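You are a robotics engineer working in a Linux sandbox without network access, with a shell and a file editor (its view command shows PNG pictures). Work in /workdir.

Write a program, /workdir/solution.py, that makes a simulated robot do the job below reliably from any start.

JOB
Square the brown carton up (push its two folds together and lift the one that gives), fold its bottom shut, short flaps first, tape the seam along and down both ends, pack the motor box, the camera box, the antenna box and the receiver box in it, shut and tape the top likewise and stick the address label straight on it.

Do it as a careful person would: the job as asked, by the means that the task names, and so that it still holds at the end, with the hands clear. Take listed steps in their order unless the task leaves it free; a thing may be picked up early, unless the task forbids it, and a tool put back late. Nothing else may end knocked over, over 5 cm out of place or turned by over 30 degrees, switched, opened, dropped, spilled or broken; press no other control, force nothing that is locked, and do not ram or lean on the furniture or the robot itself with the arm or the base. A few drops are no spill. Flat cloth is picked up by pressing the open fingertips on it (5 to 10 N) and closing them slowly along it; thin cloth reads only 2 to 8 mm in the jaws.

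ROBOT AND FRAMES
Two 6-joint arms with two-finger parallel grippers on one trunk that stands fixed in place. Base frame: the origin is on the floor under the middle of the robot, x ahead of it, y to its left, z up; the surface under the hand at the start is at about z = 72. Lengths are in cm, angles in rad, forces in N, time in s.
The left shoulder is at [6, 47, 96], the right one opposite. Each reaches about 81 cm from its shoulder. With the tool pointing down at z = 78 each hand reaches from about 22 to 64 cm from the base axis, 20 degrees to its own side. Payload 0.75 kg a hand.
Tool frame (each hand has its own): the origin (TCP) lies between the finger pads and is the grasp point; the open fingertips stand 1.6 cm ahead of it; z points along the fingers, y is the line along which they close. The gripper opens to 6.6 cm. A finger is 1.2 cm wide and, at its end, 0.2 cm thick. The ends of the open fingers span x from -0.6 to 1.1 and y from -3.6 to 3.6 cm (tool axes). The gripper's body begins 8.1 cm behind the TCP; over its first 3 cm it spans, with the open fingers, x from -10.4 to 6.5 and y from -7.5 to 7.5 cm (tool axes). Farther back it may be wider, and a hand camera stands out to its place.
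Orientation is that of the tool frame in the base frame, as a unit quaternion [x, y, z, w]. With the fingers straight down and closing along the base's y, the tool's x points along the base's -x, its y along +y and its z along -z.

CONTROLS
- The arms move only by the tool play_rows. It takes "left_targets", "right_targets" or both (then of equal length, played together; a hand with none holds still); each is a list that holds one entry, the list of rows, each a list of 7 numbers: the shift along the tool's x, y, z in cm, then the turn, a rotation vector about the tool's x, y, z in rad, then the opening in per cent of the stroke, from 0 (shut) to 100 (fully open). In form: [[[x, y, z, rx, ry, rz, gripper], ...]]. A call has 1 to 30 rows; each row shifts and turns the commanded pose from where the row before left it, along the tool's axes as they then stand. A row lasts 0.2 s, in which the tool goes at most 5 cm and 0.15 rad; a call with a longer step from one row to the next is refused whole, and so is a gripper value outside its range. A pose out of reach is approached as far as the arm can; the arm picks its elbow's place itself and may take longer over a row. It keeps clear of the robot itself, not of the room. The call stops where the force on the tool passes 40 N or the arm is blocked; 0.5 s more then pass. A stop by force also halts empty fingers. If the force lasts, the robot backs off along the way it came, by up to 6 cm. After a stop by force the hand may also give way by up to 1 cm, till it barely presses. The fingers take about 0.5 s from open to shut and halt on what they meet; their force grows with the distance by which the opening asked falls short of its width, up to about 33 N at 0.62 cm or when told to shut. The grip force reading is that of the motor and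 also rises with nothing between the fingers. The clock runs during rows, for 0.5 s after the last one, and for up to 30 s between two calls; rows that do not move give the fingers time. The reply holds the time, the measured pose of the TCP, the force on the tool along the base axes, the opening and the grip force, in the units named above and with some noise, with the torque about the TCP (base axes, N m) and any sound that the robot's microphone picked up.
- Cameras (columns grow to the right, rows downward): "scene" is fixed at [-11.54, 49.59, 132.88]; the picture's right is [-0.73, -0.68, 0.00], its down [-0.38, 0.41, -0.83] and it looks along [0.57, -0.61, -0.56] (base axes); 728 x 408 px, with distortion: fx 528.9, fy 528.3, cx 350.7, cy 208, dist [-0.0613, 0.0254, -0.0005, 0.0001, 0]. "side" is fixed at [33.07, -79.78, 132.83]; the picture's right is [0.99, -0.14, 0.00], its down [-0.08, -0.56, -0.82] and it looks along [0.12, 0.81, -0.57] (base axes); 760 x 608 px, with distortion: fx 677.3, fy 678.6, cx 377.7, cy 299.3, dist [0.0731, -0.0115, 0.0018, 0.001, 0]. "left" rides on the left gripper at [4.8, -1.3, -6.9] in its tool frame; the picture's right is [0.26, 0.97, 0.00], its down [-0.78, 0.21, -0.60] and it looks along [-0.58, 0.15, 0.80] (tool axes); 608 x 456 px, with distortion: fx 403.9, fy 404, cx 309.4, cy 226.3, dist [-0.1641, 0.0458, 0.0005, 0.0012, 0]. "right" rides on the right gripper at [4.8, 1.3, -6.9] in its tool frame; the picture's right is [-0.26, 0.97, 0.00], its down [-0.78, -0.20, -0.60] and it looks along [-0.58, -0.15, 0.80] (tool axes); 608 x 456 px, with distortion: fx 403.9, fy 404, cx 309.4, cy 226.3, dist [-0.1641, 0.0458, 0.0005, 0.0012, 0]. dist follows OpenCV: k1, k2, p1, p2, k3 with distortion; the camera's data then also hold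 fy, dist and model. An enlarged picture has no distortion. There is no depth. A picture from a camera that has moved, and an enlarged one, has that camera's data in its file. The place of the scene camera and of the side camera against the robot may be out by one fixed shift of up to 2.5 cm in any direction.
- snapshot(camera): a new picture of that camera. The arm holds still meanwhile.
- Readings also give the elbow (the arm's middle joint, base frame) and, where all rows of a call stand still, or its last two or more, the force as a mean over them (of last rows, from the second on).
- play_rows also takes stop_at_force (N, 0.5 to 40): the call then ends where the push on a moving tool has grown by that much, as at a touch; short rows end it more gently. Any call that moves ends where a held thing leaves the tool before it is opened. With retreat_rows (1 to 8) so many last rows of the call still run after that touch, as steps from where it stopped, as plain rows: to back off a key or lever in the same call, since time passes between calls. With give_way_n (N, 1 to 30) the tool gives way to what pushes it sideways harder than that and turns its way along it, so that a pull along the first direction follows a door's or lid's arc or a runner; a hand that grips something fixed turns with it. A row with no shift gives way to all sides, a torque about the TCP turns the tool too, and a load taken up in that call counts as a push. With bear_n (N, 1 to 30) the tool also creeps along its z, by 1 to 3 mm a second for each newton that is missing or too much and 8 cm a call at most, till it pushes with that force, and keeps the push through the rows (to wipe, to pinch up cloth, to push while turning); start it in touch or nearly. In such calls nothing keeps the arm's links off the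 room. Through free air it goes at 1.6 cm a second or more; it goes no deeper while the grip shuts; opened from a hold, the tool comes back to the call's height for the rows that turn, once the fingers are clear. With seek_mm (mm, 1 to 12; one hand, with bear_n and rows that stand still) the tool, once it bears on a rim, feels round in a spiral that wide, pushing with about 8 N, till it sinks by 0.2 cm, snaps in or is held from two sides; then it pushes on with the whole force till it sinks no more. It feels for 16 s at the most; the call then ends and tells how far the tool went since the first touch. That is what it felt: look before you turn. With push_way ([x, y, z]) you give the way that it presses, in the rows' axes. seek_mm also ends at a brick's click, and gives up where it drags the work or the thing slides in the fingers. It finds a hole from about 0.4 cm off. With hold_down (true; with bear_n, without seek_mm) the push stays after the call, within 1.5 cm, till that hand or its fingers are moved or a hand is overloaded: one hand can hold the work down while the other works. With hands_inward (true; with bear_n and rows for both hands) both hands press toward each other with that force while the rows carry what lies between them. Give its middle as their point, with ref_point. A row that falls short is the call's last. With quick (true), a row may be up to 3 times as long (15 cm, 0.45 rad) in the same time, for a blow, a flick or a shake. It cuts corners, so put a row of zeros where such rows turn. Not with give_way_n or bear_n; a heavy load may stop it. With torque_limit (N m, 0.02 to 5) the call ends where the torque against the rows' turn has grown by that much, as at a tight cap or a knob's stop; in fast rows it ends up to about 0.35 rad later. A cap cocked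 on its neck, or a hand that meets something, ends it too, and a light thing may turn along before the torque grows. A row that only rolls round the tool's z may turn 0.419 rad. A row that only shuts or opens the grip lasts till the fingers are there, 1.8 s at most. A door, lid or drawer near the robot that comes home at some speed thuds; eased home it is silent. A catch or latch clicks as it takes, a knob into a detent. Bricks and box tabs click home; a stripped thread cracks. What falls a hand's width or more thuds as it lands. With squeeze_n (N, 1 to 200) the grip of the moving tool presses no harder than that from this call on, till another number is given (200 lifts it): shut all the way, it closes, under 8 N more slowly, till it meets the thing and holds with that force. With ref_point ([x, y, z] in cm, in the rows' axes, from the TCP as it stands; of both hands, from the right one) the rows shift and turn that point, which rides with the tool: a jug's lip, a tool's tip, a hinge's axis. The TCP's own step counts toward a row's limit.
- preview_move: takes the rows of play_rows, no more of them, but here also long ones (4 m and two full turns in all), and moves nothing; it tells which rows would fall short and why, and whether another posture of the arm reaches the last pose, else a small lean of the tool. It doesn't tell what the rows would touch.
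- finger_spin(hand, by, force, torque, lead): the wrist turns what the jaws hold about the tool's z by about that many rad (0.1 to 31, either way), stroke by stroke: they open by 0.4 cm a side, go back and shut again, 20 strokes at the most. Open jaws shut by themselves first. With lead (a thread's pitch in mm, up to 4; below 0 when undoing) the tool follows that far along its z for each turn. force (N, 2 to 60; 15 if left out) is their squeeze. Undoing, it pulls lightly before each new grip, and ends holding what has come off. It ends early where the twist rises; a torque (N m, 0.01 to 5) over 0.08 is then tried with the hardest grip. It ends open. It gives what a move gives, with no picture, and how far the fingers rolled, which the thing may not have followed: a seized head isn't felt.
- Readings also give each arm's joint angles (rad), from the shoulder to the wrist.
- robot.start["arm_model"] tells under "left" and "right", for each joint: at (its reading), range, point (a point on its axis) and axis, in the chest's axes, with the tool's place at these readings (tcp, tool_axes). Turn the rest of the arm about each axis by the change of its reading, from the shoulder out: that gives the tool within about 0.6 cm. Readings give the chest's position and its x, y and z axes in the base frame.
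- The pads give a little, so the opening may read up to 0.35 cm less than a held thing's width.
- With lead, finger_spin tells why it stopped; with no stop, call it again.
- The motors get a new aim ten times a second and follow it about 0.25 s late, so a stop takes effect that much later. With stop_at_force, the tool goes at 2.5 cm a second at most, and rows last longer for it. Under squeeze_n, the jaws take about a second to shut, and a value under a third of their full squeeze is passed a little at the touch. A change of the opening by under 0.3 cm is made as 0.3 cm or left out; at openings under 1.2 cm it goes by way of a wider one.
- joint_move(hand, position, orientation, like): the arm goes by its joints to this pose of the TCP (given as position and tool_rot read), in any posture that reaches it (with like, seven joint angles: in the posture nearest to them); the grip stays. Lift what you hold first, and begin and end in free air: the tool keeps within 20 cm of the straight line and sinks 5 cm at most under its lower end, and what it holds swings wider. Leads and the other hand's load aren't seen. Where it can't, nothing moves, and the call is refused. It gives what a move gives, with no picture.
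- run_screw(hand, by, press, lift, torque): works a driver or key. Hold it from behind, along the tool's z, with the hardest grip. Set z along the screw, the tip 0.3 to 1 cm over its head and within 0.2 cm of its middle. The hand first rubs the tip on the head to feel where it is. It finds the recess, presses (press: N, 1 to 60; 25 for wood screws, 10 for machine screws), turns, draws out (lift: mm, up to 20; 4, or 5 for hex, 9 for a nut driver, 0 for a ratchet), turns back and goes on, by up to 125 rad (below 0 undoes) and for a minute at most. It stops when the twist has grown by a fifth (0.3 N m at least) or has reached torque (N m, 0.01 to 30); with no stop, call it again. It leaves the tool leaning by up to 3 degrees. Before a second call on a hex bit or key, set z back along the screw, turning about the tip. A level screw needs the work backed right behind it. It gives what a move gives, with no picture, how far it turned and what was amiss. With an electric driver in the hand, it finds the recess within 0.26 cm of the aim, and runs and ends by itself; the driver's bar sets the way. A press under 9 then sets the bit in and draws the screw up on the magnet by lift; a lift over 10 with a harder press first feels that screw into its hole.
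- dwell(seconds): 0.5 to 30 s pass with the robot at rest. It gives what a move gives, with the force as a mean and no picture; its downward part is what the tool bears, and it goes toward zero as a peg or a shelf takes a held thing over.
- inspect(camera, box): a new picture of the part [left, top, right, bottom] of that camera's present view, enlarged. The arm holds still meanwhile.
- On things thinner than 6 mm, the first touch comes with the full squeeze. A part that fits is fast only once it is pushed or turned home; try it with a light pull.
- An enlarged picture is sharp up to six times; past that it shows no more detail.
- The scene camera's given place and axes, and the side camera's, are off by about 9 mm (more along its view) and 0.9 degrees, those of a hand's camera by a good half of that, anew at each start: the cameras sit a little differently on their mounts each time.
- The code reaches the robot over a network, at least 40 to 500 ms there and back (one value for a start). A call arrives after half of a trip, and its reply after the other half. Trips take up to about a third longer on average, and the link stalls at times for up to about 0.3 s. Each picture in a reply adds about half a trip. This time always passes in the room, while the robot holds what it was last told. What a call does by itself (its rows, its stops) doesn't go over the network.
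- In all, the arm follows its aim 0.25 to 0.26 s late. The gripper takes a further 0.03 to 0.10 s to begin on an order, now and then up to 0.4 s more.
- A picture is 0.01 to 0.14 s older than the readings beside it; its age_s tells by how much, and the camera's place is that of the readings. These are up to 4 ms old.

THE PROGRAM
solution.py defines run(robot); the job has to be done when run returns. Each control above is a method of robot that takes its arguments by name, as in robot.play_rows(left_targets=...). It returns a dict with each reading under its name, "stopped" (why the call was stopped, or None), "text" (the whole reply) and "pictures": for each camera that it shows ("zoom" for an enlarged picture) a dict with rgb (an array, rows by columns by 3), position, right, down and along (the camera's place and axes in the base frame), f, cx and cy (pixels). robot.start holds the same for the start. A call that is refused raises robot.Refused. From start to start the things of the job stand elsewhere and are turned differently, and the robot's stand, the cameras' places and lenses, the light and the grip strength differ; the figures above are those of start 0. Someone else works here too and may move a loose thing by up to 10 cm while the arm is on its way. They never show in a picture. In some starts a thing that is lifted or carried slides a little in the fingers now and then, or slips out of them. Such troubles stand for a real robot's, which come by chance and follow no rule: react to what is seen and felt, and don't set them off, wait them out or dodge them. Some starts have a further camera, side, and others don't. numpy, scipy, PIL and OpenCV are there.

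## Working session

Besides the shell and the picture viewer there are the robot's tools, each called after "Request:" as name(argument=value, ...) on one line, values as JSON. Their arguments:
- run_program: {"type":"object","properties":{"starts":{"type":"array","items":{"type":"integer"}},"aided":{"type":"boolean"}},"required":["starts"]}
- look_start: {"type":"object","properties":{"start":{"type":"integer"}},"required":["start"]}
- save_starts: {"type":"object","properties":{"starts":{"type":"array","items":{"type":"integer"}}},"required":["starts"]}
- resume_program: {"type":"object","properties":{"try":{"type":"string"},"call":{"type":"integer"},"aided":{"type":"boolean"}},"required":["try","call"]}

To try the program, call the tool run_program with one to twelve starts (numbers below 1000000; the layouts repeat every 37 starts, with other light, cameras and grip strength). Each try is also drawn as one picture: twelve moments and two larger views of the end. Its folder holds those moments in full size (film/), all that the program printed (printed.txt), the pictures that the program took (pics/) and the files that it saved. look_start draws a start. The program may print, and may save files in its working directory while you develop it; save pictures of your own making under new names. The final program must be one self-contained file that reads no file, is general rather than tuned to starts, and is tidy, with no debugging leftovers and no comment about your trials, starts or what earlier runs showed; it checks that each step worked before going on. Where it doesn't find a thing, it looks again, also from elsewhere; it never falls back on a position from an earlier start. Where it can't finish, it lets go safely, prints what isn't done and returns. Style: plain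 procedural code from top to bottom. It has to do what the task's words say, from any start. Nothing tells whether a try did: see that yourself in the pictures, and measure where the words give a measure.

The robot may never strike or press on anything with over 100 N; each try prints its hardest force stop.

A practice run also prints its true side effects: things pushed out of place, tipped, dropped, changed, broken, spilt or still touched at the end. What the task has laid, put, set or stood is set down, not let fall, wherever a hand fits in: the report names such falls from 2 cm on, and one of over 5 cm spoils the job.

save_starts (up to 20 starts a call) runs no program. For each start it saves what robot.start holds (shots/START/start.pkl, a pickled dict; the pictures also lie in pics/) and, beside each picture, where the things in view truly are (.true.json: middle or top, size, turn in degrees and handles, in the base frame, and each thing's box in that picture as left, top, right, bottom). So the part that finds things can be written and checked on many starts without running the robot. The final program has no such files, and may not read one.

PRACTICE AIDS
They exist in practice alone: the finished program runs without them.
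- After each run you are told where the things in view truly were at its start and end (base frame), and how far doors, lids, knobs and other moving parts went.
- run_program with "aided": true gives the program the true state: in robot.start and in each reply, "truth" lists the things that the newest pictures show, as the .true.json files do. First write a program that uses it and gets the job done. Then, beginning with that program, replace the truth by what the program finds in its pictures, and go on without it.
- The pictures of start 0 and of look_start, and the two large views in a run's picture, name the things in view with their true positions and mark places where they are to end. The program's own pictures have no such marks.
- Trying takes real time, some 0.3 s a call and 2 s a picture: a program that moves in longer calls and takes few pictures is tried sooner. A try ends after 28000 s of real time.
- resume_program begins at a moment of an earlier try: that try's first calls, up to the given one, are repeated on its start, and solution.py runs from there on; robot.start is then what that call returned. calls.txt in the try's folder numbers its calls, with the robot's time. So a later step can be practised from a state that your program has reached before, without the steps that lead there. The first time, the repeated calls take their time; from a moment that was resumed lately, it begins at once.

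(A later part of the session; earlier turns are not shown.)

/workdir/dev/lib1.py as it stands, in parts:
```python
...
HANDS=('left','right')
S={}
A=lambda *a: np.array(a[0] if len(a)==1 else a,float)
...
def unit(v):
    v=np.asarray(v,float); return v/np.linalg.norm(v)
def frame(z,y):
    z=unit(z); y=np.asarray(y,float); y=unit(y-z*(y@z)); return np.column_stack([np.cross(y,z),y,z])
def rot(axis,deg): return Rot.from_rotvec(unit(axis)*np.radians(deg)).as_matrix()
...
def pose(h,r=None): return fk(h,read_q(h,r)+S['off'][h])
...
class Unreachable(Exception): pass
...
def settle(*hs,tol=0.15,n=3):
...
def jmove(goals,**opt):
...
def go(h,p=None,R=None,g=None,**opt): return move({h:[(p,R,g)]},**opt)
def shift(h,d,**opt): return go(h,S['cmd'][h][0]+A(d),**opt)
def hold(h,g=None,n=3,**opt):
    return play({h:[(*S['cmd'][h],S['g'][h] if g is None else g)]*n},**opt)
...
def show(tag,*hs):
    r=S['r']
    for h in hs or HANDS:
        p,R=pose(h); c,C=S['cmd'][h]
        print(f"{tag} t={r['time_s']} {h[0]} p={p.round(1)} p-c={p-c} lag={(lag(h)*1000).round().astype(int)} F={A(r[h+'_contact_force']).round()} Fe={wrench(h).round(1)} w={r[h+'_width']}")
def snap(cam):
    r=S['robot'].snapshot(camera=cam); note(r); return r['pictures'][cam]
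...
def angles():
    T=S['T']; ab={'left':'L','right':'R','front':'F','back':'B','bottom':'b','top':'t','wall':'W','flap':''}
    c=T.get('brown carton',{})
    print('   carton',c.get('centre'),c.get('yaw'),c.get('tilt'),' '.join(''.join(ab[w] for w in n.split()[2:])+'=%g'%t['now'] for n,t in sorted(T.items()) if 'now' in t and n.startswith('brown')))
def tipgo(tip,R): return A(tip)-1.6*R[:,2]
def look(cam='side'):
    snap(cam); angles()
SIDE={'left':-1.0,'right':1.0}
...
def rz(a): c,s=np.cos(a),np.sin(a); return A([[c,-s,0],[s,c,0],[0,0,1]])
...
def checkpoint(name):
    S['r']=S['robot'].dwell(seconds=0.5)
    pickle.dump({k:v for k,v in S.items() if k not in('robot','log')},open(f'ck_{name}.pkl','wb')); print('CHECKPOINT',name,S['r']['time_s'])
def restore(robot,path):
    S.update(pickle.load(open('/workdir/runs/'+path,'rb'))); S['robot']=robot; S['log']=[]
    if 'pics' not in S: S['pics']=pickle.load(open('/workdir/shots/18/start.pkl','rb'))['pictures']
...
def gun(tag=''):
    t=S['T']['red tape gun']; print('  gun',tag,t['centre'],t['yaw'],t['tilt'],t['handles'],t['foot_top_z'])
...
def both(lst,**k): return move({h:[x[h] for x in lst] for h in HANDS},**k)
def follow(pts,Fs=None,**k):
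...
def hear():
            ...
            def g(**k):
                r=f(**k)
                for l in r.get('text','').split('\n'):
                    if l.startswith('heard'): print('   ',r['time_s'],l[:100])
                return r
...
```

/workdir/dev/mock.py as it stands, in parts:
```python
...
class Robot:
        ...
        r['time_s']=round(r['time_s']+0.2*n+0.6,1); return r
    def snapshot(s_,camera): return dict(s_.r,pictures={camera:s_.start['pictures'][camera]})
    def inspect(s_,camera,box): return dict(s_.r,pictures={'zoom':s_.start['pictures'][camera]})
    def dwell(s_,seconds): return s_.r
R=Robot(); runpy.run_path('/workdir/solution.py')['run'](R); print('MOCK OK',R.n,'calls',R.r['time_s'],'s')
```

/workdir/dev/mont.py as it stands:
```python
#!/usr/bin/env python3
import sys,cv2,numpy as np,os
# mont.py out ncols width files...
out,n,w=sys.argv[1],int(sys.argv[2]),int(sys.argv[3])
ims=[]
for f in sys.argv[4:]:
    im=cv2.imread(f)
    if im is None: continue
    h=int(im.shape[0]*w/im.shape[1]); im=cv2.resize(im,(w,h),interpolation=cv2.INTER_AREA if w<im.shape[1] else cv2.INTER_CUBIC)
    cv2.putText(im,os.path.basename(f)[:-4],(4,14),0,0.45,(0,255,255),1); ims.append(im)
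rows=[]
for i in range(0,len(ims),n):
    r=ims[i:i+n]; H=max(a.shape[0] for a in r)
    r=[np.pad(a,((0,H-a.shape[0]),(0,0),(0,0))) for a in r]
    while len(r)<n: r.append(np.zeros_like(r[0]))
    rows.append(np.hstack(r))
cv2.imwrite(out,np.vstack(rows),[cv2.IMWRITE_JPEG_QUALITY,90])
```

```bash
cd /workdir; cat dev/ba2.py; cat dev/views.py; ls runs/*/views.pkl; grep -l views.pkl dev/e*.py; cat $(grep -l views.pkl dev/e*.py | tail -1); python3 - <<'E'
import pickle
s=pickle.load(open('/workdir/shots/18/start.pkl','rb'))
print({k:(v if k not in('pictures','arm_model','text') else '..') for k,v in s.items()})
print({k:(v if k!='rgb' else v.shape) for k,v in s['pictures']['left'].items()})
for i in range(0,37,4):
    s=pickle.load(open(f'/workdir/shots/{i}/start.pkl','rb')); p=s['pictures']['left']; print(i,p['rgb'].shape,p['f'],p['dist'],s['left_position'],s['right_position'],s['chest position'])
E
```

```text
import sys; sys.path.insert(0,'/workdir/dev')
from camfit import *
run=sys.argv[1]
V=pickle.load(open(run+'/views.pkl','rb')); obs,P=pickle.load(open(run+'/tracks.pkl','rb'))
ci=obs[:,0].astype(int); pi=obs[:,1].astype(int); uv=obs[:,2:]
def skew(v):
    M=np.zeros(v.shape[:-1]+(3,3)); M[...,0,1]=-v[...,2];M[...,0,2]=v[...,1];M[...,1,0]=v[...,2];M[...,1,2]=-v[...,0];M[...,2,0]=-v[...,1];M[...,2,1]=v[...,0]; return M
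def ba(model,sig,P,iters=30,x=None,verbose=True):
    n=len(sig); x=np.zeros(n) if x is None else x; P=P.copy(); N=len(V)
    for it in range(iters):
        C,R=model(x); B=np.zeros((N,6,n))
        for k in range(n):
            y=x.copy(); y[k]+=1e-5; C2,R2=model(y)
            B[:,:3,k]=(C2-C)/1e-5; B[:,3:,k]=Rot.from_matrix(R2@R.transpose(0,2,1)).as_rotvec()/1e-5
        w=P[pi]-C[ci]; d=np.einsum('nji,nj->ni',R[ci],w); e=(d[:,:2]/d[:,2:]-uv)*404
        D=np.zeros((len(d),2,3)); D[:,0,0]=D[:,1,1]=404/d[:,2]; D[:,:,2]=-404*d[:,:2]/d[:,2:]**2
        Jp=D@R[ci].transpose(0,2,1); Jc=np.concatenate([-Jp,Jp@skew(w)],2)
        sc=max(0.7,20*0.7**it); W=1/(1+(e**2).sum(1)/sc**2)/(sc*0.7)**2
        U=np.zeros((N,6,6)); np.add.at(U,ci,W[:,None,None]*Jc.transpose(0,2,1)@Jc)
        Vp=np.zeros((len(P),3,3)); np.add.at(Vp,pi,W[:,None,None]*Jp.transpose(0,2,1)@Jp); Vp+=1e-4*np.eye(3)
        Wm=np.zeros((N,len(P),6,3)); Wm[ci,pi]=W[:,None,None]*Jc.transpose(0,2,1)@Jp
        gc=np.zeros((N,6)); np.add.at(gc,ci,W[:,None]*np.einsum('nki,nk->ni',Jc,e)); gp=np.zeros((len(P),3)); np.add.at(gp,pi,W[:,None]*np.einsum('nki,nk->ni',Jp,e))
        Vi=np.linalg.inv(Vp); Y=(Wm@Vi).transpose(0,2,1,3).reshape(N*6,-1); Wf=Wm.transpose(0,2,1,3).reshape(N*6,-1)
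        H=-Y@Wf.T
        for i in range(N): H[6*i:6*i+6,6*i:6*i+6]+=U[i]
        g=gc.ravel()-Y@gp.ravel(); Bf=B.reshape(N*6,n)
        Hx=Bf.T@H@Bf+np.diag(1/sig**2)
        dx=-np.linalg.solve(Hx,Bf.T@g+x/sig**2); x=x+dx
        P-=np.einsum('pij,pj->pi',Vi,gp+(Wf.T@(Bf@dx)).reshape(-1,3))
    r=np.linalg.norm(e,axis=1)
    if verbose: print('median px',np.median(r).round(3),'frac<1',(r<1).mean().round(3))
    return x,P,r,np.sqrt(np.diag(np.linalg.inv(Hx)))
TP=A([pose(v['h'],v['r'])[0] for v in V]); TR=A([pose(v['h'],v['r'])[1] for v in V])
C0=A([v['pic']['position'] for v in V]); R0=A([camR(v['pic']) for v in V]); hi=np.array([v['h']=='right' for v in V]).astype(int)
Q=A([joints(v['h'],v['r']) for v in V]); QC=A([v['qc'] for v in V])
def apply(dp,E,m):
    m=m.reshape(2,6)[hi]
    C=C0+np.einsum('nij,nj->ni',TR,m[:,:3]); R=R0@Rot.from_rotvec(m[:,3:]).as_matrix()
    return TP+dp+np.einsum('nij,nj->ni',E,C-TP),E@R
if __name__=='__main__':
    def free(x):
        d=x[12:].reshape(-1,6); return apply(d[:,:3],Rot.from_rotvec(d[:,3:]).as_matrix(),x[:12])
    sig=np.r_[[.4]*3,[.008]*3,[.4]*3,[.008]*3,np.tile([.5]*3+[.05]*3,len(V))]
    x,P,r,sd=ba(free,sig,P); print(x[:12].reshape(2,6)*[1,1,1,57,57,57])
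    pickle.dump((x,P,r,sd),open(run+'/free.pkl','wb'))
    for i,d in enumerate(x[12:].reshape(-1,6)):
        if (ci[r<1]==i).sum()>30: print(i,V[i]['h'][0],d[:3],np.degrees(d[3:]).round(1),'tool',np.degrees(TR[i].T@d[3:]).round(1),'q',np.degrees(np.linalg.solve(jac(V[i]['h'],Q[i]),d)).round(1))
VIEWS={'left': [[0.925, 0.585, 1.28, -0.283, 1.195, 0.159], [1.118, 0.568, 1.57, -0.922, 1.457, -0.251], [1.005, 0.335, 1.55, -0.651, 1.116, -0.714], [0.928, -0.073, 2.114, -0.775, 1.216, -0.253], [0.383, -0.033, 2.048, -0.204, 0.811, -1.219], [0.149, -0.443, 2.507, 0.233, 0.832, -1.191], [0.599, 0.465, 1.434, 0.249, 1.135, -0.729], [0.733, 0.641, 0.978, 0.356, 1.724, -0.132], [0.365, 0.452, 1.308, 0.376, 1.8, -0.046], [0.348, 0.897, 1.202, 1.007, 1.79, -0.248], [0.222, 0.028, 2.399, 1.54, 0.899, 0.341], [0.581, -0.161, 2.568, 1.794, 0.626, -0.169], [0.392, 0.106, 2.404, 1.608, 0.925, -0.647], [-0.197, -0.234, 2.744, 1.377, 1.172, -0.587], [0.771, 0.251, 1.956, 1.138, 0.391, 0.158], [0.268, 0.077, 1.942, 0.738, 1.111, 0.962], [0.827, -0.037, 1.962, 0.327, 1.016, 1.068], [1.06, 0.068, 1.855, -0.007, 0.939, 1.227], [0.571, 0.341, 1.612, 0.112, 0.79, 1.23], [0.623, 0.487, 1.236, 0.597, 1.143, 1.642], [0.953, 0.035, 1.977, -0.25, 0.646, 2.502], [0.973, 0.857, 0.924, -0.522, 0.653, 2.652], [0.003, 0.173, 2.219, 1.554, 0.713, 2.015], [1.116, 0.537, 1.047, -0.793, 1.802, -1.482], [1.104, 0.692, 0.973, -0.819, 1.746, -2.293], [1.294, 0.711, 1.187, -1.211, 1.114, -2.493]], 'right': [[0.38, 0.44, 1.315, 0.6, 1.243, 1.441], [0.781, 0.536, 1.233, 0.988, 0.874, 1.453], [0.763, 0.319, 1.796, 1.459, 0.39, 1.389], [0.634, 0.621, 0.962, 0.62, 1.128, 2.026], [0.954, 0.789, 0.986, -0.098, 0.696, 1.938], [0.794, 0.331, 1.615, -0.128, 0.78, 1.481], [1.139, 0.426, 1.657, -0.534, 0.414, 2.024], [1.028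, 0.088, 1.993, -0.414, 0.496, 2.704], [0.962, 0.052, 1.943, -0.307, 1.054, 0.63], [1.167, 0.266, 1.793, -0.564, 1.525, 0.032], [0.956, 0.366, 1.383, -0.129, 1.721, -0.117], [0.482, 0.02, 1.901, 0.49, 1.129, 0.454], [0.396, 0.149, 1.983, 1.126, 1.038, 0.136], [0.617, 0.516, 1.223, 0.19, 1.676, -0.855], [0.906, 0.745, 0.762, -0.112, 1.777, -0.584], [0.96, 0.46, 1.471, -0.545, 0.988, -0.758], [0.368, 0.13, 2.089, -0.058, 0.457, -1.447], [0.076, 0.195, 1.927, 0.596, 1.099, -0.897], [0.958, 0.527, 1.169, -0.63, 1.669, -1.715], [1.155, 0.531, 1.69, -1.428, 0.976, -0.915], [1.37, 0.269, 2.113, -1.338, 1.373, -0.919], [1.488, 0.201, 2.033, -1.347, 1.075, -1.645], [1.293, 0.232, 1.975, -1.342, 0.641, -2.181], [1.213, 0.64, 1.245, -1.234, 0.666, -2.041], [0.777, 0.521, 1.182, -0.121, 0.879, -2.773], [-0.063, -0.277, 2.666, 1.749, 0.521, 1.96]]}
runs/007_start18/views.pkl
dev/e3.py
def jgo(h,q1,**opt):
    q0=ik(h,*S['cmd'][h],near=joints(h)); n=int(np.abs(A(q1)-q0).max()/0.06)+2
    return play({h:[(*fk(h,q0+(A(q1)-q0)*k/n),S['g'][h]) for k in range(1,n+1)]},**opt)
def run(robot):
    init(robot); out=[]
    park=A(0.0,-0.3,1.6,0,1.5,0)
    for h,o in (('left','right'),('right','left')):
        jgo(o,park)
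        for q in VIEWS[h]:
            r=jgo(h,q)
            r2=robot.snapshot(camera=h); p=r2['pictures'][h]
            out.append(dict(h=h,qc=q,r={k:v for k,v in r.items() if k!='pictures'},pic=p))
            print(h,(joints(h)-q).round(3).tolist(),A(r[h+'_contact_force']))
    pickle.dump(out,open('views.pkl','wb'))
{'stopped': None, 'text': '..', 'time_s': 0.0, 'left_position': [36.65, 34.42, 95.93], 'left_tool_rot': [0.001, 1.0, 0.003, -0.007], 'left_contact_force': [-0.7, 0.6, -0.4], 'left_wrist_torque': [-0.02, -0.05, 0.0], 'left_width': 6.6, 'left_grasp_force': 0.1, 'left_joint angles': [0.389, -0.023, 0.0, 1.943, 0.0, 1.237, 0.387], 'left_elbow': [10.8, 45.01, 126.11], 'right_position': [35.09, -3.6, 100.74], 'right_tool_rot': [-0.003, 1.0, -0.008, -0.005], 'right_contact_force': [0.6, 0.6, -0.3], 'right_wrist_torque': [0.07, -0.02, -0.01], 'right_width': 6.6, 'right_grasp_force': 0.1, 'right_joint angles': [0.981, 0.654, 0.0, 0.764, 0.0, 1.742, 0.976], 'right_elbow': [18.81, -27.9, 116.19], 'chest position': [-0.01, -0.01, 95.99], 'chest axes': [[1.0, 0.0004, 0.0], [-0.0004, 1.0, 0.0], [0.0, 0.0, 1.0]], 'pictures': '..', 'arm_model': '..'}
{'position': array([ 32.03,  33.13, 102.9 ]), 'right': array([-0.2552,  0.9668,  0.0088]), 'down': array([0.7844, 0.2018, 0.5865]), 'along': array([ 0.5653,  0.1565, -0.8099]), 'f': 403.9, 'cx': 309.4, 'cy': 226.3, 'fy': 404.0, 'dist': array([-0.1641,  0.0458,  0.0005,  0.0012,  0.    ]), 'model': 'radial', 'age_s': 0.036, 'rgb': (456, 608, 3)}
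0 (456, 608, 3) 403.9 [-0.1641  0.0458  0.0005  0.0012  0.    ] [38.29, 16.44, 97.7] [32.37, -14.18, 105.67] [-0.02, 0.02, 96.01]
4 (456, 608, 3) 403.9 [-0.1641  0.0458  0.0005  0.0012  0.    ] [36.81, 19.7, 99.86] [31.82, -15.29, 104.6] [0.01, -0.01, 96.01]
8 (456, 608, 3) 403.9 [-0.1641  0.0458  0.0005  0.0012  0.    ] [34.18, 8.85, 103.06] [36.15, -20.85, 102.65] [0.01, -0.01, 96.0]
12 (456, 608, 3) 403.9 [-0.1641  0.0458  0.0005  0.0012  0.    ] [33.18, 11.96, 104.21] [37.67, -17.77, 100.03] [0.0, 0.02, 96.0]
16 (456, 608, 3) 403.9 [-0.1641  0.0458  0.0005  0.0012  0.    ] [40.76, 8.15, 95.87] [39.71, -29.43, 96.94] [-0.01, -0.01, 96.01]
20 (456, 608, 3) 403.9 [-0.1641  0.0458  0.0005  0.0012  0.    ] [33.37, 11.35, 104.12] [36.21, -20.69, 98.42] [0.0, 0.02, 95.98]
24 (456, 608, 3) 403.9 [-0.1641  0.0458  0.0005  0.0012  0.    ] [30.66, 17.54, 105.68] [33.63, -10.42, 101.07] [-0.0, 0.01, 96.01]
28 (456, 608, 3) 403.9 [-0.1641  0.0458  0.0005  0.0012  0.    ] [38.51, 15.96, 98.37] [35.58, -21.79, 104.36] [-0.0, -0.0, 95.99]
32 (456, 608, 3) 403.9 [-0.1641  0.0458  0.0005  0.0012  0.    ] [28.25, 5.94, 105.1] [46.85, -37.15, 96.51] [0.01, 0.0, 95.99]
36 (456, 608, 3) 403.9 [-0.1641  0.0458  0.0005  0.0012  0.    ] [38.51, 15.99, 95.21] [31.71, -15.48, 104.93] [-0.0, 0.0, 96.0]
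```

```bash
cd /workdir; cat >> dev/lib1.py <<'E'
def box3():
    for n in [n for n in S['T'] if n.startswith('brown')]: S['T'][n]['old']=1
    snap('side'); snap('scene'); T=S['T']; g=lambda n:A(T['brown carton'+n]['centre'])
    old=[n for n in ('',' back wall',' left wall',' right wall') if 'old' in T['brown carton'+n]]
    M=(g('')+g(' back wall'))/2 if '' not in old and ' back wall' not in old else (g(' left wall')+g(' right wall'))/2
    u=unit(g(' right wall')-M if ' right wall' not in old else M-g(' left wall')); w=unit(g(' back wall')-M if ' back wall' not in old else M-g(''))
    angles(); print('   M',M,'u',u,'w',w,'old',old); return M,u,w
def tips(M,n,half,gap=0,roll=0,t=30):
    out={}; az=np.degrees(np.arctan2(n[1],n[0]))
    for h in HANDS:
        s=SIDE[h]; a=np.radians((100 if s<0 else 80)+0.5*(az-90)); d=s*A(np.cos(a),np.sin(a),0)
        z=d*np.cos(np.radians(t))-Z*np.sin(np.radians(t)); R=frame(z,np.cross(Z,d)); R=R if R[2,0]<0 else R@rz(np.pi)
        R=R@rz(np.radians(s*roll))
        out[h]=(tipgo(M-s*(half+0.3+gap)*n,R),R,0)
    return out
def azv(a): return A(np.cos(np.radians(a)),np.sin(np.radians(a)),0)
def squeeze(n,f): return {'left':-f*n,'right':f*n}
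E
cat > dev/e31.py <<'E'
def main(robot):
    restore(robot,'037_start18/ck_cut.pkl'); S['at']={}; hear(); F0={h:np.zeros(3) for h in HANDS}
    gu=rot(Z,5)@A(1,0,0); gv=np.cross(Z,gu); c=A(43.9,-42.8,0)
    R=frame(-Z,gv); H=c-9.4*gu-1.6*gv
    go('left',pose('left')[0]+4*Z,F={'left':0*Z},v=1); shift('left',A(0,22,6))
    piv=H+24.8*gu+72.5*Z; d=H+74.9*Z-piv
    shift('right',10*Z); go('right',piv+rot(gv,88)@d+A(-5,0,7),R,learn=True); look(); gun()
    go('right',piv+rot(gv,88)@d+A(-5,0,2),R,v=1); look(); gun(); show('low','right')
    for a in (70,45,20,0):
        go('right',piv+rot(gv,a)@d*0.98+A(-5*a/88,0,0),v=1.5); look(); gun(); show('a%d'%a,'right')
    hold('right',70); shift('right',15*Z); look(); gun()
    checkpoint('gunback')
    for h in HANDS: S['bias'][h]*=0
    C=A(41,-10,86)
    for k,(half,goal) in enumerate(((11.37,135),(7.83,135),(11.37,90))):
        M,u,w=box3(); n=u if half>10 else w; n=n*np.sign(n[1]); n[2]=0; M[2]=86; a0=np.degrees(np.arctan2(n[1],n[0]))
        jmove(tips(M+9*Z,n,half,4),learn=True); both([tips(M,n,half,2.5)],learn=True); settle(*HANDS)
        both([tips(M,n,half)],v=0.6); both([tips(M,n,half)]*2,F=squeeze(n,4)); show('clamp')
        ks=np.linspace(0,1,int(abs(goal-a0)/4)+2)[1:]; ns=[azv(a0+(goal-a0)*x) for x in ks]
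        follow([tips(M+(C-M)*x,n,half) for x,n in zip(ks,ns)],[squeeze(n,4) for n in ns]); n=ns[-1]; show('turned')
        both([tips(C,n,half,3)],v=1,F=F0); both([tips(C+9*Z,n,half,4)])
    M,u,w=box3(); checkpoint('turned')
    n=u*np.sign(u[1]); M[2]=80.8; half=11.37
    jmove(tips(M+9*Z,n,half,4,-50),learn=True); both([tips(M,n,half,2.5,-50)],learn=True); settle(*HANDS)
    both([tips(M,n,half,0,-50)],v=0.6); both([tips(M,n,half,0,-50)]*2,F=squeeze(n,4)); show('clamp')
    both([tips(M+6*Z,n,half,0,-50)],v=1); box3()
    for r in (-10,30,70): both([tips(M+6*Z,n,half,0,r)]); box3()
    both([tips(M+0.3*Z,n,half,0,50)],v=0.7); box3()
    both([tips(M+0.3*Z,n,half,3,50)],v=1,F=F0); both([tips(M+12*Z,n,half,5)]); box3()
    checkpoint('flipped')
E
dev/b dev/lib1.py dev/e31.py; python3 dev/mock.py 18 037_start18/ck_cut.pkl 2>&1 | grep -i -E "mock|error|unreach" | tail -8
```

```text
01:42:06
  File "/workdir/dev/mock.py", line 39, in <module>
    R=Robot(); runpy.run_path('/workdir/solution.py')['run'](R); print('MOCK OK',R.n,'calls',R.r['time_s'],'s')
    if margin(q)<0: raise Unreachable(f'{h} {x[h][0]} {x[h][1][:,2]} {q}')
<run_path>.Unreachable: left [33.2   0.13 86.8 ] [ 0.42 -0.76 -0.5 ] [ 1.03  0.45  2.03  3.06  0.38 -3.08]
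```

```bash
cd /workdir; sed -i 's/a=np.radians((100 if s<0 else 80)+0.5\*(az-90))/a=np.radians(90+(0.2 if s<0 else 0.5)*(az-90))/; s/def tips(M,n,half,gap=0,roll=0,t=30)/def tips(M,n,half,gap=0,roll=0,t=40)/' dev/lib1.py
python3 - <<'E'
import re
s=open('/workdir/dev/mock.py').read()
s=s.replace("def snapshot(s_,camera): return dict(s_.r,","def snapshot(s_,camera): return dict(s_.r,truth=s_.fake(),")
s=s.replace("    def dwell","    def fake(s_):\n        f=os.environ.get('FAKE'); s_.k=getattr(s_,'k',-1)+1\n        return runpy.run_path(f)['fake'](s_) if f else []\n    def dwell")
open('/workdir/dev/mock.py','w').write(s)
E
cat > /tmp/fake.py <<'E'
import numpy as np
def fake(s):
    if s.k<6: return []
    yaw=[-114,-45,45,90][min(3,(s.k-6)//2)]; a=np.radians(yaw); u=np.array([np.cos(a),np.sin(a),0]); v=np.array([-u[1],u[0],0]); M=np.array([41,-11,84.6])
    return [dict(name='brown carton'+n,centre=list(M+d)) for n,d in(('',-7.6*v),(' back wall',7.6*v),(' left wall',-11.2*u),(' right wall',11.2*u))]
E
dev/b dev/lib1.py dev/e31.py; FAKE=/tmp/fake.py python3 dev/mock.py 18 037_start18/ck_cut.pkl 2>&1 | grep -i -E "mock|error|unreach" | tail -8
```

```text
01:42:39
  File "/workdir/dev/mock.py", line 42, in <module>
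    R=Robot(); runpy.run_path('/workdir/solution.py')['run'](R); print('MOCK OK',R.n,'calls',R.r['time_s'],'s')
    if margin(q)<0: raise Unreachable(f'{h} {p} {R[:,2]} {q}')
<run_path>.Unreachable: right [ 41.   -27.52  88.58] [ 0.    0.77 -0.64] [ 0.12  0.29  2.08  1.11  1.02 -3.07]
```

```bash
cd /workdir; sed -i 's/,-50)/,-25)/g; s/for r in (-10,30,70)/for r in (5,35,70)/' dev/e31.py; dev/b dev/lib1.py dev/e31.py; FAKE=/tmp/fake.py python3 dev/mock.py 18 037_start18/ck_cut.pkl 2>&1 | grep -i -E "mock|error|unreach" | tail -8
```

```text
01:42:49
MOCK OK 55 calls 437.9 s
```

Request:
resume_program(try="037_start18", call=244, aided=true)

```text
start 18: the program ran to its end; ended at 482 s after 85 calls; force stops 0; side effects: none; picture: runs/043_start18/film.png
truly, at the start (base frame, cm): brown carton middle [41.5, -1.5, 72.2], turned -90.0 degrees; motor box middle [36.5, 33.3, 74.0], turned 87.0 degrees; brown carton inside top [37.0, -1.5, 79.8], turned -90.0 degrees; camera box middle [29.5, 20.0, 73.8], turned -96.0 degrees; antenna box middle [44.6, 27.9, 73.4], turned 112.0 degrees; receiver box middle [38.5, 18.8, 73.2], turned -4.0 degrees; address label middle [51.8, 27.0, 79.5], turned -90.0 degrees; brown carton left bottom flap middle [33.0, 2.0, 72.8], turned to 0.0 degrees (shut 90.0, open 0.0); label feeder middle [55.6, 27.0, 75.7], turned -90.0 degrees; brown carton front bottom flap middle [32.6, -1.5, 72.2], turned to 0.0 degrees (shut 90.0, open 0.0); brown carton left wall middle [41.5, 2.0, 72.8], turned to 2.0 degrees (shut 90.0, open 0.0); brown carton back bottom flap middle [32.6, -16.5, 73.1], turned to 0.0 degrees (shut 90.0, open 0.0); brown carton back wall middle [41.5, -16.5, 73.1], turned to 178.0 degrees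 (shut 90.0, open 0.0); brown carton left top flap middle [50.0, 2.0, 72.8], turned to 0.0 degrees (shut 90.0, open 0.0); brown carton front top flap middle [50.4, -1.5, 72.2], turned to 0.0 degrees (shut 90.0, open 0.0); brown carton back top flap middle [50.4, -16.5, 73.1], turned to 0.0 degrees (shut 90.0, open 0.0)
truly, at the end (base frame, cm): brown carton middle [46.1, -9.9, 84.6], turned 93.0 degrees; motor box middle [36.5, 33.3, 74.0], turned 87.0 degrees; brown carton inside top [38.5, -10.3, 89.1], turned 93.0 degrees; camera box middle [29.5, 20.0, 73.8], turned -96.0 degrees; antenna box middle [44.6, 27.9, 73.4], turned 112.0 degrees; receiver box middle [38.5, 18.8, 73.2], turned -4.0 degrees; address label middle [51.8, 27.0, 79.5], turned -90.0 degrees; brown carton left wall middle [39.0, -21.2, 84.6], turned to 87.5 degrees (shut 90.0, open 0.0); brown carton right wall middle [37.9, 1.2, 84.6], turned to 87.5 degrees (shut 90.0, open 0.0); brown carton right bottom flap middle [38.0, -2.6, 88.9], turned to 96.8 degrees (shut 90.0, open 0.0); brown carton left bottom flap middle [38.9, -17.4, 88.6], turned to 100.3 degrees (shut 90.0, open 0.0); brown carton back bottom flap middle [34.6, -9.9, 89.9], turned to 86.9 degrees (shut 90.0, open 0.0); brown carton left top flap middle [39.0, -21.2, 76.1], turned to 0.0 degrees (shut 90.0, open 0.0); brown carton front bottom flap middle [42.3, -10.1, 89.9], turned to 86.9 degrees (shut 90.0, open 0.0); brown carton right top flap middle [37.9, 1.2, 76.1], turned to -0.1 degrees (shut 90.0, open 0.0); brown carton back wall middle [30.8, -10.0, 84.6], turned to 92.5 degrees (shut 90.0, open 0.0)
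truly, parts that move: brown carton left bottom flap turns from 90 (shut) to 0 (open) degrees: 0 at the start, 0 to 100.6 on the way, 100.3 at the end; brown carton front bottom flap turns from 90 (shut) to 0 (open) degrees: 0 at the start, 0 to 87.2 on the way, 86.9 at the end; brown carton left wall turns from 90 (shut) to 0 (open) degrees: 2 at the start, 2 to 87.6 on the way, 87.5 at the end; brown carton back bottom flap turns from 90 (shut) to 0 (open) degrees: 0 at the start, 0 to 87.2 on the way, 86.9 at the end; brown carton back wall turns from 90 (shut) to 0 (open) degrees: 178 at the start, 92.4 to 178 on the way, 92.5 at the end; brown carton left top flap turns from 90 (shut) to 0 (open) degrees: 0 at the start, 0 to 0 on the way, 0 at the end; brown carton front top flap turns from 90 (shut) to 0 (open) degrees: 0 at the start, -0.3 to 0.2 on the way, 0.2 at the end; brown carton back top flap turns from 90 (shut) to 0 (open) degrees: 0 at the start, 0 to 5 on the way, 4.7 at the end
-c=[-0.19  0.09 -0.25] lag=[-4 -4 -1  3 -1 -8] F=[-12.  -7.   2.] Fe=[-0.4  0.3 -0.7] w=0.0
   carton [45.8, -15.2, 84.6] 40.0 90 Bb=87.1 Bt=4.7 BW=92.4 Fb=87.1 Ft=0.2 Lb=100.4 Lt=0 LW=87.6 Rb=96.9 Rt=-0.1 RW=87.6
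   M [41.05 -9.1  84.6 ] u [0.76 0.64 0.  ] w [-0.61  0.79  0.  ] old []
clamp t=441.6 l p=[50.1 -0.6 87.1] p-c=[-0.05 -0.25  0.09] lag=[-3 -4  8 -4  0 -3] F=[ 22. -10.   0.] Fe=[ 0.3 -0.8  0.2] w=0.0
clamp t=441.6 r p=[ 31.6 -17.9  87.1] p-c=[-0.02 -0.15  0.07] lag=[  5   5  -3  16  -1 -20] F=[-9. -8.  4.] Fe=[ -9.1 -11.6   8.5] w=0.0
turned t=445.0 l p=[41.3  2.7 87.4] p-c=[ 0.27 -0.2   0.41] lag=[ 1  0 10 -6 -1 -1] F=[13. -6. -6.] Fe=[ 0.4 -0.3  1.4] w=0.0
turned t=445.0 r p=[ 40.8 -23.   87.1] p-c=[-0.18 -0.08  0.04] lag=[  1   5  -6   2  -1 -24] F=[-10.  -4.   2.] Fe=[-1.2 -1.   1.5] w=0.0
   carton [46.1, -10.4, 84.6] 89.0 90 Bb=87.1 Bt=4.7 BW=92.4 Fb=87 Ft=0.2 Lb=100.3 Lt=0 LW=87.6 Rb=96.8 Rt=-0.1 RW=87.6
   M [ 38.45 -10.    84.6 ] u [0. 1. 0.] w [-1.    0.05  0.  ] old []
CHECKPOINT turned 450.8
clamp t=460.4 l p=[38.4  2.8 81.7] p-c=[-0.15 -0.09 -0.14] lag=[-6 -1 -2 -2  8 -6] F=[-8. 11.  4.] Fe=[ 2.4 -4.4 -4.5] w=0.0
clamp t=460.4 r p=[ 38.5 -22.8  81.7] p-c=[ 0.09  0.06 -0.1 ] lag=[ -3  -2   2  -3   7 -16] F=[-5. -6.  4.] Fe=[ 2.4  2.4 -4.6] w=0.0
   carton [46.1, -10.2, 84.6] 91.0 90 Bb=87 Bt=4.7 BW=92.5 Fb=87 Ft=0.2 Lb=100.3 Lt=0 LW=87.6 Rb=96.8 Rt=-0.1 RW=87.6
   M [ 38.4  -10.05  84.6 ] u [-0.03  1.    0.  ] w [-1.    0.02  0.  ] old []
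   carton [46.0, -10.2, 84.6] 92.0 90 Bb=87 Bt=4.7 BW=92.5 Fb=87 Ft=0.2 Lb=100.3 Lt=0 LW=87.6 Rb=96.8 Rt=-0.1 RW=87.5
   M [ 38.35 -10.1   84.6 ] u [-0.03  1.    0.  ] w [-1.    0.01  0.  ] old []
   carton [46.0, -10.2, 84.6] 92.0 90 Bb=87 Bt=4.7 BW=92.5 Fb=86.9 Ft=0.2 Lb=100.3 Lt=0 LW=87.6 Rb=96.8 Rt=-0.1 RW=87.5
   M [ 38.3  -10.15  84.6 ] u [-0.04  1.    0.  ] w [-1.    0.01  0.  ] old []
   carton [46.0, -10.1, 84.7] 92.0 90 Bb=87 Bt=4.7 BW=92.5 Fb=86.9 Ft=0.2 Lb=100.3 Lt=0 LW=87.5 Rb=96.8 Rt=-0.1 RW=87.5
   M [ 38.3  -10.15  84.65] u [-0.04  1.   -0.  ] w [-1.   -0.01 -0.01] old []
   carton [46.1, -9.9, 84.6] 93.0 90 Bb=86.9 Bt=4.7 BW=92.5 Fb=86.9 Ft=0.2 Lb=100.3 Lt=0 LW=87.5 Rb=96.8 Rt=-0.1 RW=87.5
   M [38.45 -9.95 84.6 ] u [-0.05  1.    0.  ] w [-1.   -0.01  0.  ] old []
   carton [46.1, -9.9, 84.6] 93.0 90 Bb=86.9 Bt=4.7 BW=92.5 Fb=86.9 Ft=0.2 Lb=100.3 Lt=0 LW=87.5 Rb=96.8 Rt=-0.1 RW=87.5
   M [38.45 -9.95 84.6 ] u [-0.05  1.    0.  ] w [-1.   -0.01  0.  ] old []
CHECKPOINT flipped 482.2
```

```bash
cd /workdir; head -40 runs/043_start18/printed.txt | cut -c1-190; grep -n dwell runs/043_start18/calls.txt | tail -3; ls runs/043_start18/pics/*side.png | wc -l; python3 dev/mont.py v/a.jpg 4 480 $(ls runs/043_start18/pics/*side.png | sed -n '1p;3p;4p;5p;6p;7p;11p;12p;13p;14p;15p;16p')
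```

```text
   carton [33.5, -9.9, 84.6] -114.0 90 Bb=87.2 Bt=6 BW=92.4 Fb=87.2 Ft=-0.3 Lb=100.6 Lt=0 LW=87.6 Rb=97.1 Rt=-0.1 RW=87.6
  gun  [56.6, -42.1, 92.3] -95.0 91 [[56.8, -42.9, 101.8]] [76.4, 108.3]
   carton [33.5, -9.9, 84.6] -114.0 90 Bb=87.2 Bt=6 BW=92.4 Fb=87.2 Ft=-0.3 Lb=100.6 Lt=0 LW=87.6 Rb=97.1 Rt=-0.1 RW=87.6
  gun  [56.3, -42.2, 86.8] -101.0 92 [[56.7, -42.8, 96.3]] [70.7, 102.9]
low t=370.7 r p=[ 56.1 -42.9  98.6] p-c=[ 0.17  0.04 -0.79] lag=[  0 -22  11  -1  -6   5] F=[25.  2.  0.] Fe=[-1.  -0.1 -5.2] w=2.29
   carton [33.5, -9.9, 84.6] -114.0 90 Bb=87.2 Bt=6 BW=92.4 Fb=87.2 Ft=-0.3 Lb=100.6 Lt=0 LW=87.6 Rb=97.1 Rt=-0.1 RW=87.6
  gun  [51.4, -43.0, 86.6] -60.0 87 [[50.9, -43.6, 96.1]] [70.4, 102.8]
a70 t=373.1 r p=[ 50.2 -43.6  98.2] p-c=[ 0.83 -0.01  2.1 ] lag=[-2 26 32  8  1 25] F=[10.  2. 17.] Fe=[ 1.8  0.1 19.7] w=2.31
   carton [33.5, -9.9, 84.6] -114.0 90 Bb=87.2 Bt=6 BW=92.4 Fb=87.2 Ft=-0.3 Lb=100.6 Lt=0 LW=87.6 Rb=97.1 Rt=-0.1 RW=87.6
  gun  [50.1, -45.4, 84.6] -27.0 57 [[44.9, -44.6, 92.6]] [69.4, 99.9]
a45 t=375.8 r p=[ 42.2 -44.1  92.6] p-c=[0.82 0.35 1.29] lag=[-7 20 20 -2  4 29] F=[ 7.  4. 10.] Fe=[ 2.4  1.2 16. ] w=2.27
   carton [33.5, -9.9, 84.6] -114.0 90 Bb=87.2 Bt=6 BW=92.4 Fb=87.2 Ft=-0.3 Lb=100.6 Lt=0 LW=87.6 Rb=97.1 Rt=-0.1 RW=87.6
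  gun  [49.8, -46.1, 81.1] -15.0 27 [[41.3, -45.6, 85.4]] [71.3, 90.9]
a20 t=378.5 r p=[ 37.  -44.9  83.3] p-c=[0.67 0.04 0.27] lag=[  5  -2  16 -10   1  23] F=[ 2. -0.  6.] Fe=[ 2.1 -0.1  4.1] w=1.81
   carton [33.5, -9.9, 84.6] -114.0 90 Bb=87.2 Bt=6 BW=92.4 Fb=87.2 Ft=-0.3 Lb=100.6 Lt=0 LW=87.6 Rb=97.1 Rt=-0.1 RW=87.6
  gun  [50.1, -45.4, 77.2] -10.0 9 [[40.7, -45.5, 78.7]] [71.9, 82.6]
a0 t=381.0 r p=[ 35.9 -45.   74.9] p-c=[0.75 0.17 0.01] lag=[  0  -8  19 -15   2   0] F=[ 2. -1.  5.] Fe=[ 3.6  0.8 -3.1] w=1.59
   carton [33.5, -9.9, 84.6] -114.0 90 Bb=87.2 Bt=6 BW=92.4 Fb=87.2 Ft=-0.3 Lb=100.6 Lt=0 LW=87.6 Rb=97.1 Rt=-0.1 RW=87.6
  gun  [50.0, -45.6, 74.9] -6.0 0 [[40.5, -46.4, 74.9]] [72.0, 77.8]
CHECKPOINT gunback 387.7
   carton [33.5, -9.9, 84.6] -114.0 90 Bb=87.2 Bt=6 BW=92.4 Fb=87.2 Ft=-0.3 Lb=100.6 Lt=0 LW=87.6 Rb=97.1 Rt=-0.1 RW=87.6
   M [ 40.4  -13.25  84.6 ] u [-0.4  -0.92  0.  ] w [ 0.9  -0.44  0.  ] old [' back wall']
clamp t=401.6 l p=[45.3 -1.4 87.1] p-c=[ 0.09 -0.1   0.05] lag=[-3 -2 10 17  2 -9] F=[0. 5. 2.] Fe=[-0.1 -0.3 -3.6] w=0.0
clamp t=401.6 r p=[ 35.4 -25.1  87. ] p-c=[-0.07  0.07 -0.06] lag=[ -4   0  -2  -5   4 -10] F=[-8. -6.  2.] Fe=[ 2.2  2.5 -2.8] w=0.0
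turned t=406.1 l p=[32.9 -0.6 87.4] p-c=[ 0.29 -0.02  0.32] lag=[  3   4   5   8   4 -13] F=[ 6. -8. -7.] Fe=[-1.5  3.5  0.3] w=0.0
turned t=406.1 r p=[ 49.7 -19.5  87.1] p-c=[-0.03 -0.11  0.04] lag=[  2   7 -12  -3   8  -2] F=[-12.  -8.   1.] Fe=[ 2.3  1.1 -1.2] w=0.0
   carton [35.9, -14.1, 84.6] -45.0 90 Bb=87.2 Bt=6 BW=92.4 Fb=87.1 Ft=-0.3 Lb=100.5 Lt=0 LW=87.6 Rb=97 Rt=-0.1 RW=87.6
   M [41.6 -8.9 84.6] u [ 0.71 -0.71  0.  ] w [0.74 0.67 0.  ] old []
clamp t=420.6 l p=[47.7 -2.2 86.7] p-c=[-0.15 -0.01 -0.34] lag=[ -2   0 -13  -8   9   4] F=[19. -9.  0.] Fe=[ 3.3 -4.2 -1.4] w=0.0
clamp t=420.6 r p=[ 35.1 -15.7  86.7] p-c=[-0.01 -0.15 -0.31] lag=[ 2 -6 -3 -7 -1  7] F=[-7. -8.  2.] Fe=[ 3.7  3.4 -2.9] w=0.0
turned t=426.2 l p=[35.1 -2.7 86.9] p-c=[ 0.07  0.3  -0.14] lag=[  0   5 -11  -4  13  -3] F=[  8. -10.  -8.] Fe=[ 2.7 -4.6 -3. ] w=0.0
turned t=426.2 r p=[ 47.  -16.8  86.8] p-c=[-0.19  0.09 -0.25] lag=[-4 -4 -1  3 -1 -8] F=[-12.  -7.   2.] Fe=[-0.4  0.3 -0.7] w=0.0
   carton [45.8, -15.2, 84.6] 40.0 90 Bb=87.1 Bt=4.7 BW=92.4 Fb=87.1 Ft=0.2 Lb=100.4 Lt=0 LW=87.6 Rb=96.9 Rt=-0.1 RW=87.6
   M [41.05 -9.1  84.6 ] u [0.76 0.64 0.  ] w [-0.61  0.79  0.  ] old []
clamp t=441.6 l p=[50.1 -0.6 87.1] p-c=[-0.05 -0.25  0.09] lag=[-3 -4  8 -4  0 -3] F=[ 22. -10.   0.] Fe=[ 0.3 -0.8  0.2] w=0.0
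clamp t=441.6 r p=[ 31.6 -17.9  87.1] p-c=[-0.02 -0.15  0.07] lag=[  5   5  -3  16  -1 -20] F=[-9. -8.  4.] Fe=[ -9.1 -11.6   8.5] w=0.0
turned t=445.0 l p=[41.3  2.7 87.4] p-c=[ 0.27 -0.2   0.41] lag=[ 1  0 10 -6 -1 -1] F=[13. -6. -6.] Fe=[ 0.4 -0.3  1.4] w=0.0
turned t=445.0 r p=[ 40.8 -23.   87.1] p-c=[-0.18 -0.08  0.04] lag=[  1   5  -6   2  -1 -24] F=[-10.  -4.   2.] Fe=[-1.2 -1.   1.5] w=0.0
   carton [46.1, -10.4, 84.6] 89.0 90 Bb=87.1 Bt=4.7 BW=92.4 Fb=87 Ft=0.2 Lb=100.3 Lt=0 LW=87.6 Rb=96.8 Rt=-0.1 RW=87.6
   M [ 38.45 -10.    84.6 ] u [0. 1. 0.] w [-1.    0.05  0.  ] old []
263:263 387.7 s dwell
302:302 450.8 s dwell
329:329 482.2 s dwell
17
```

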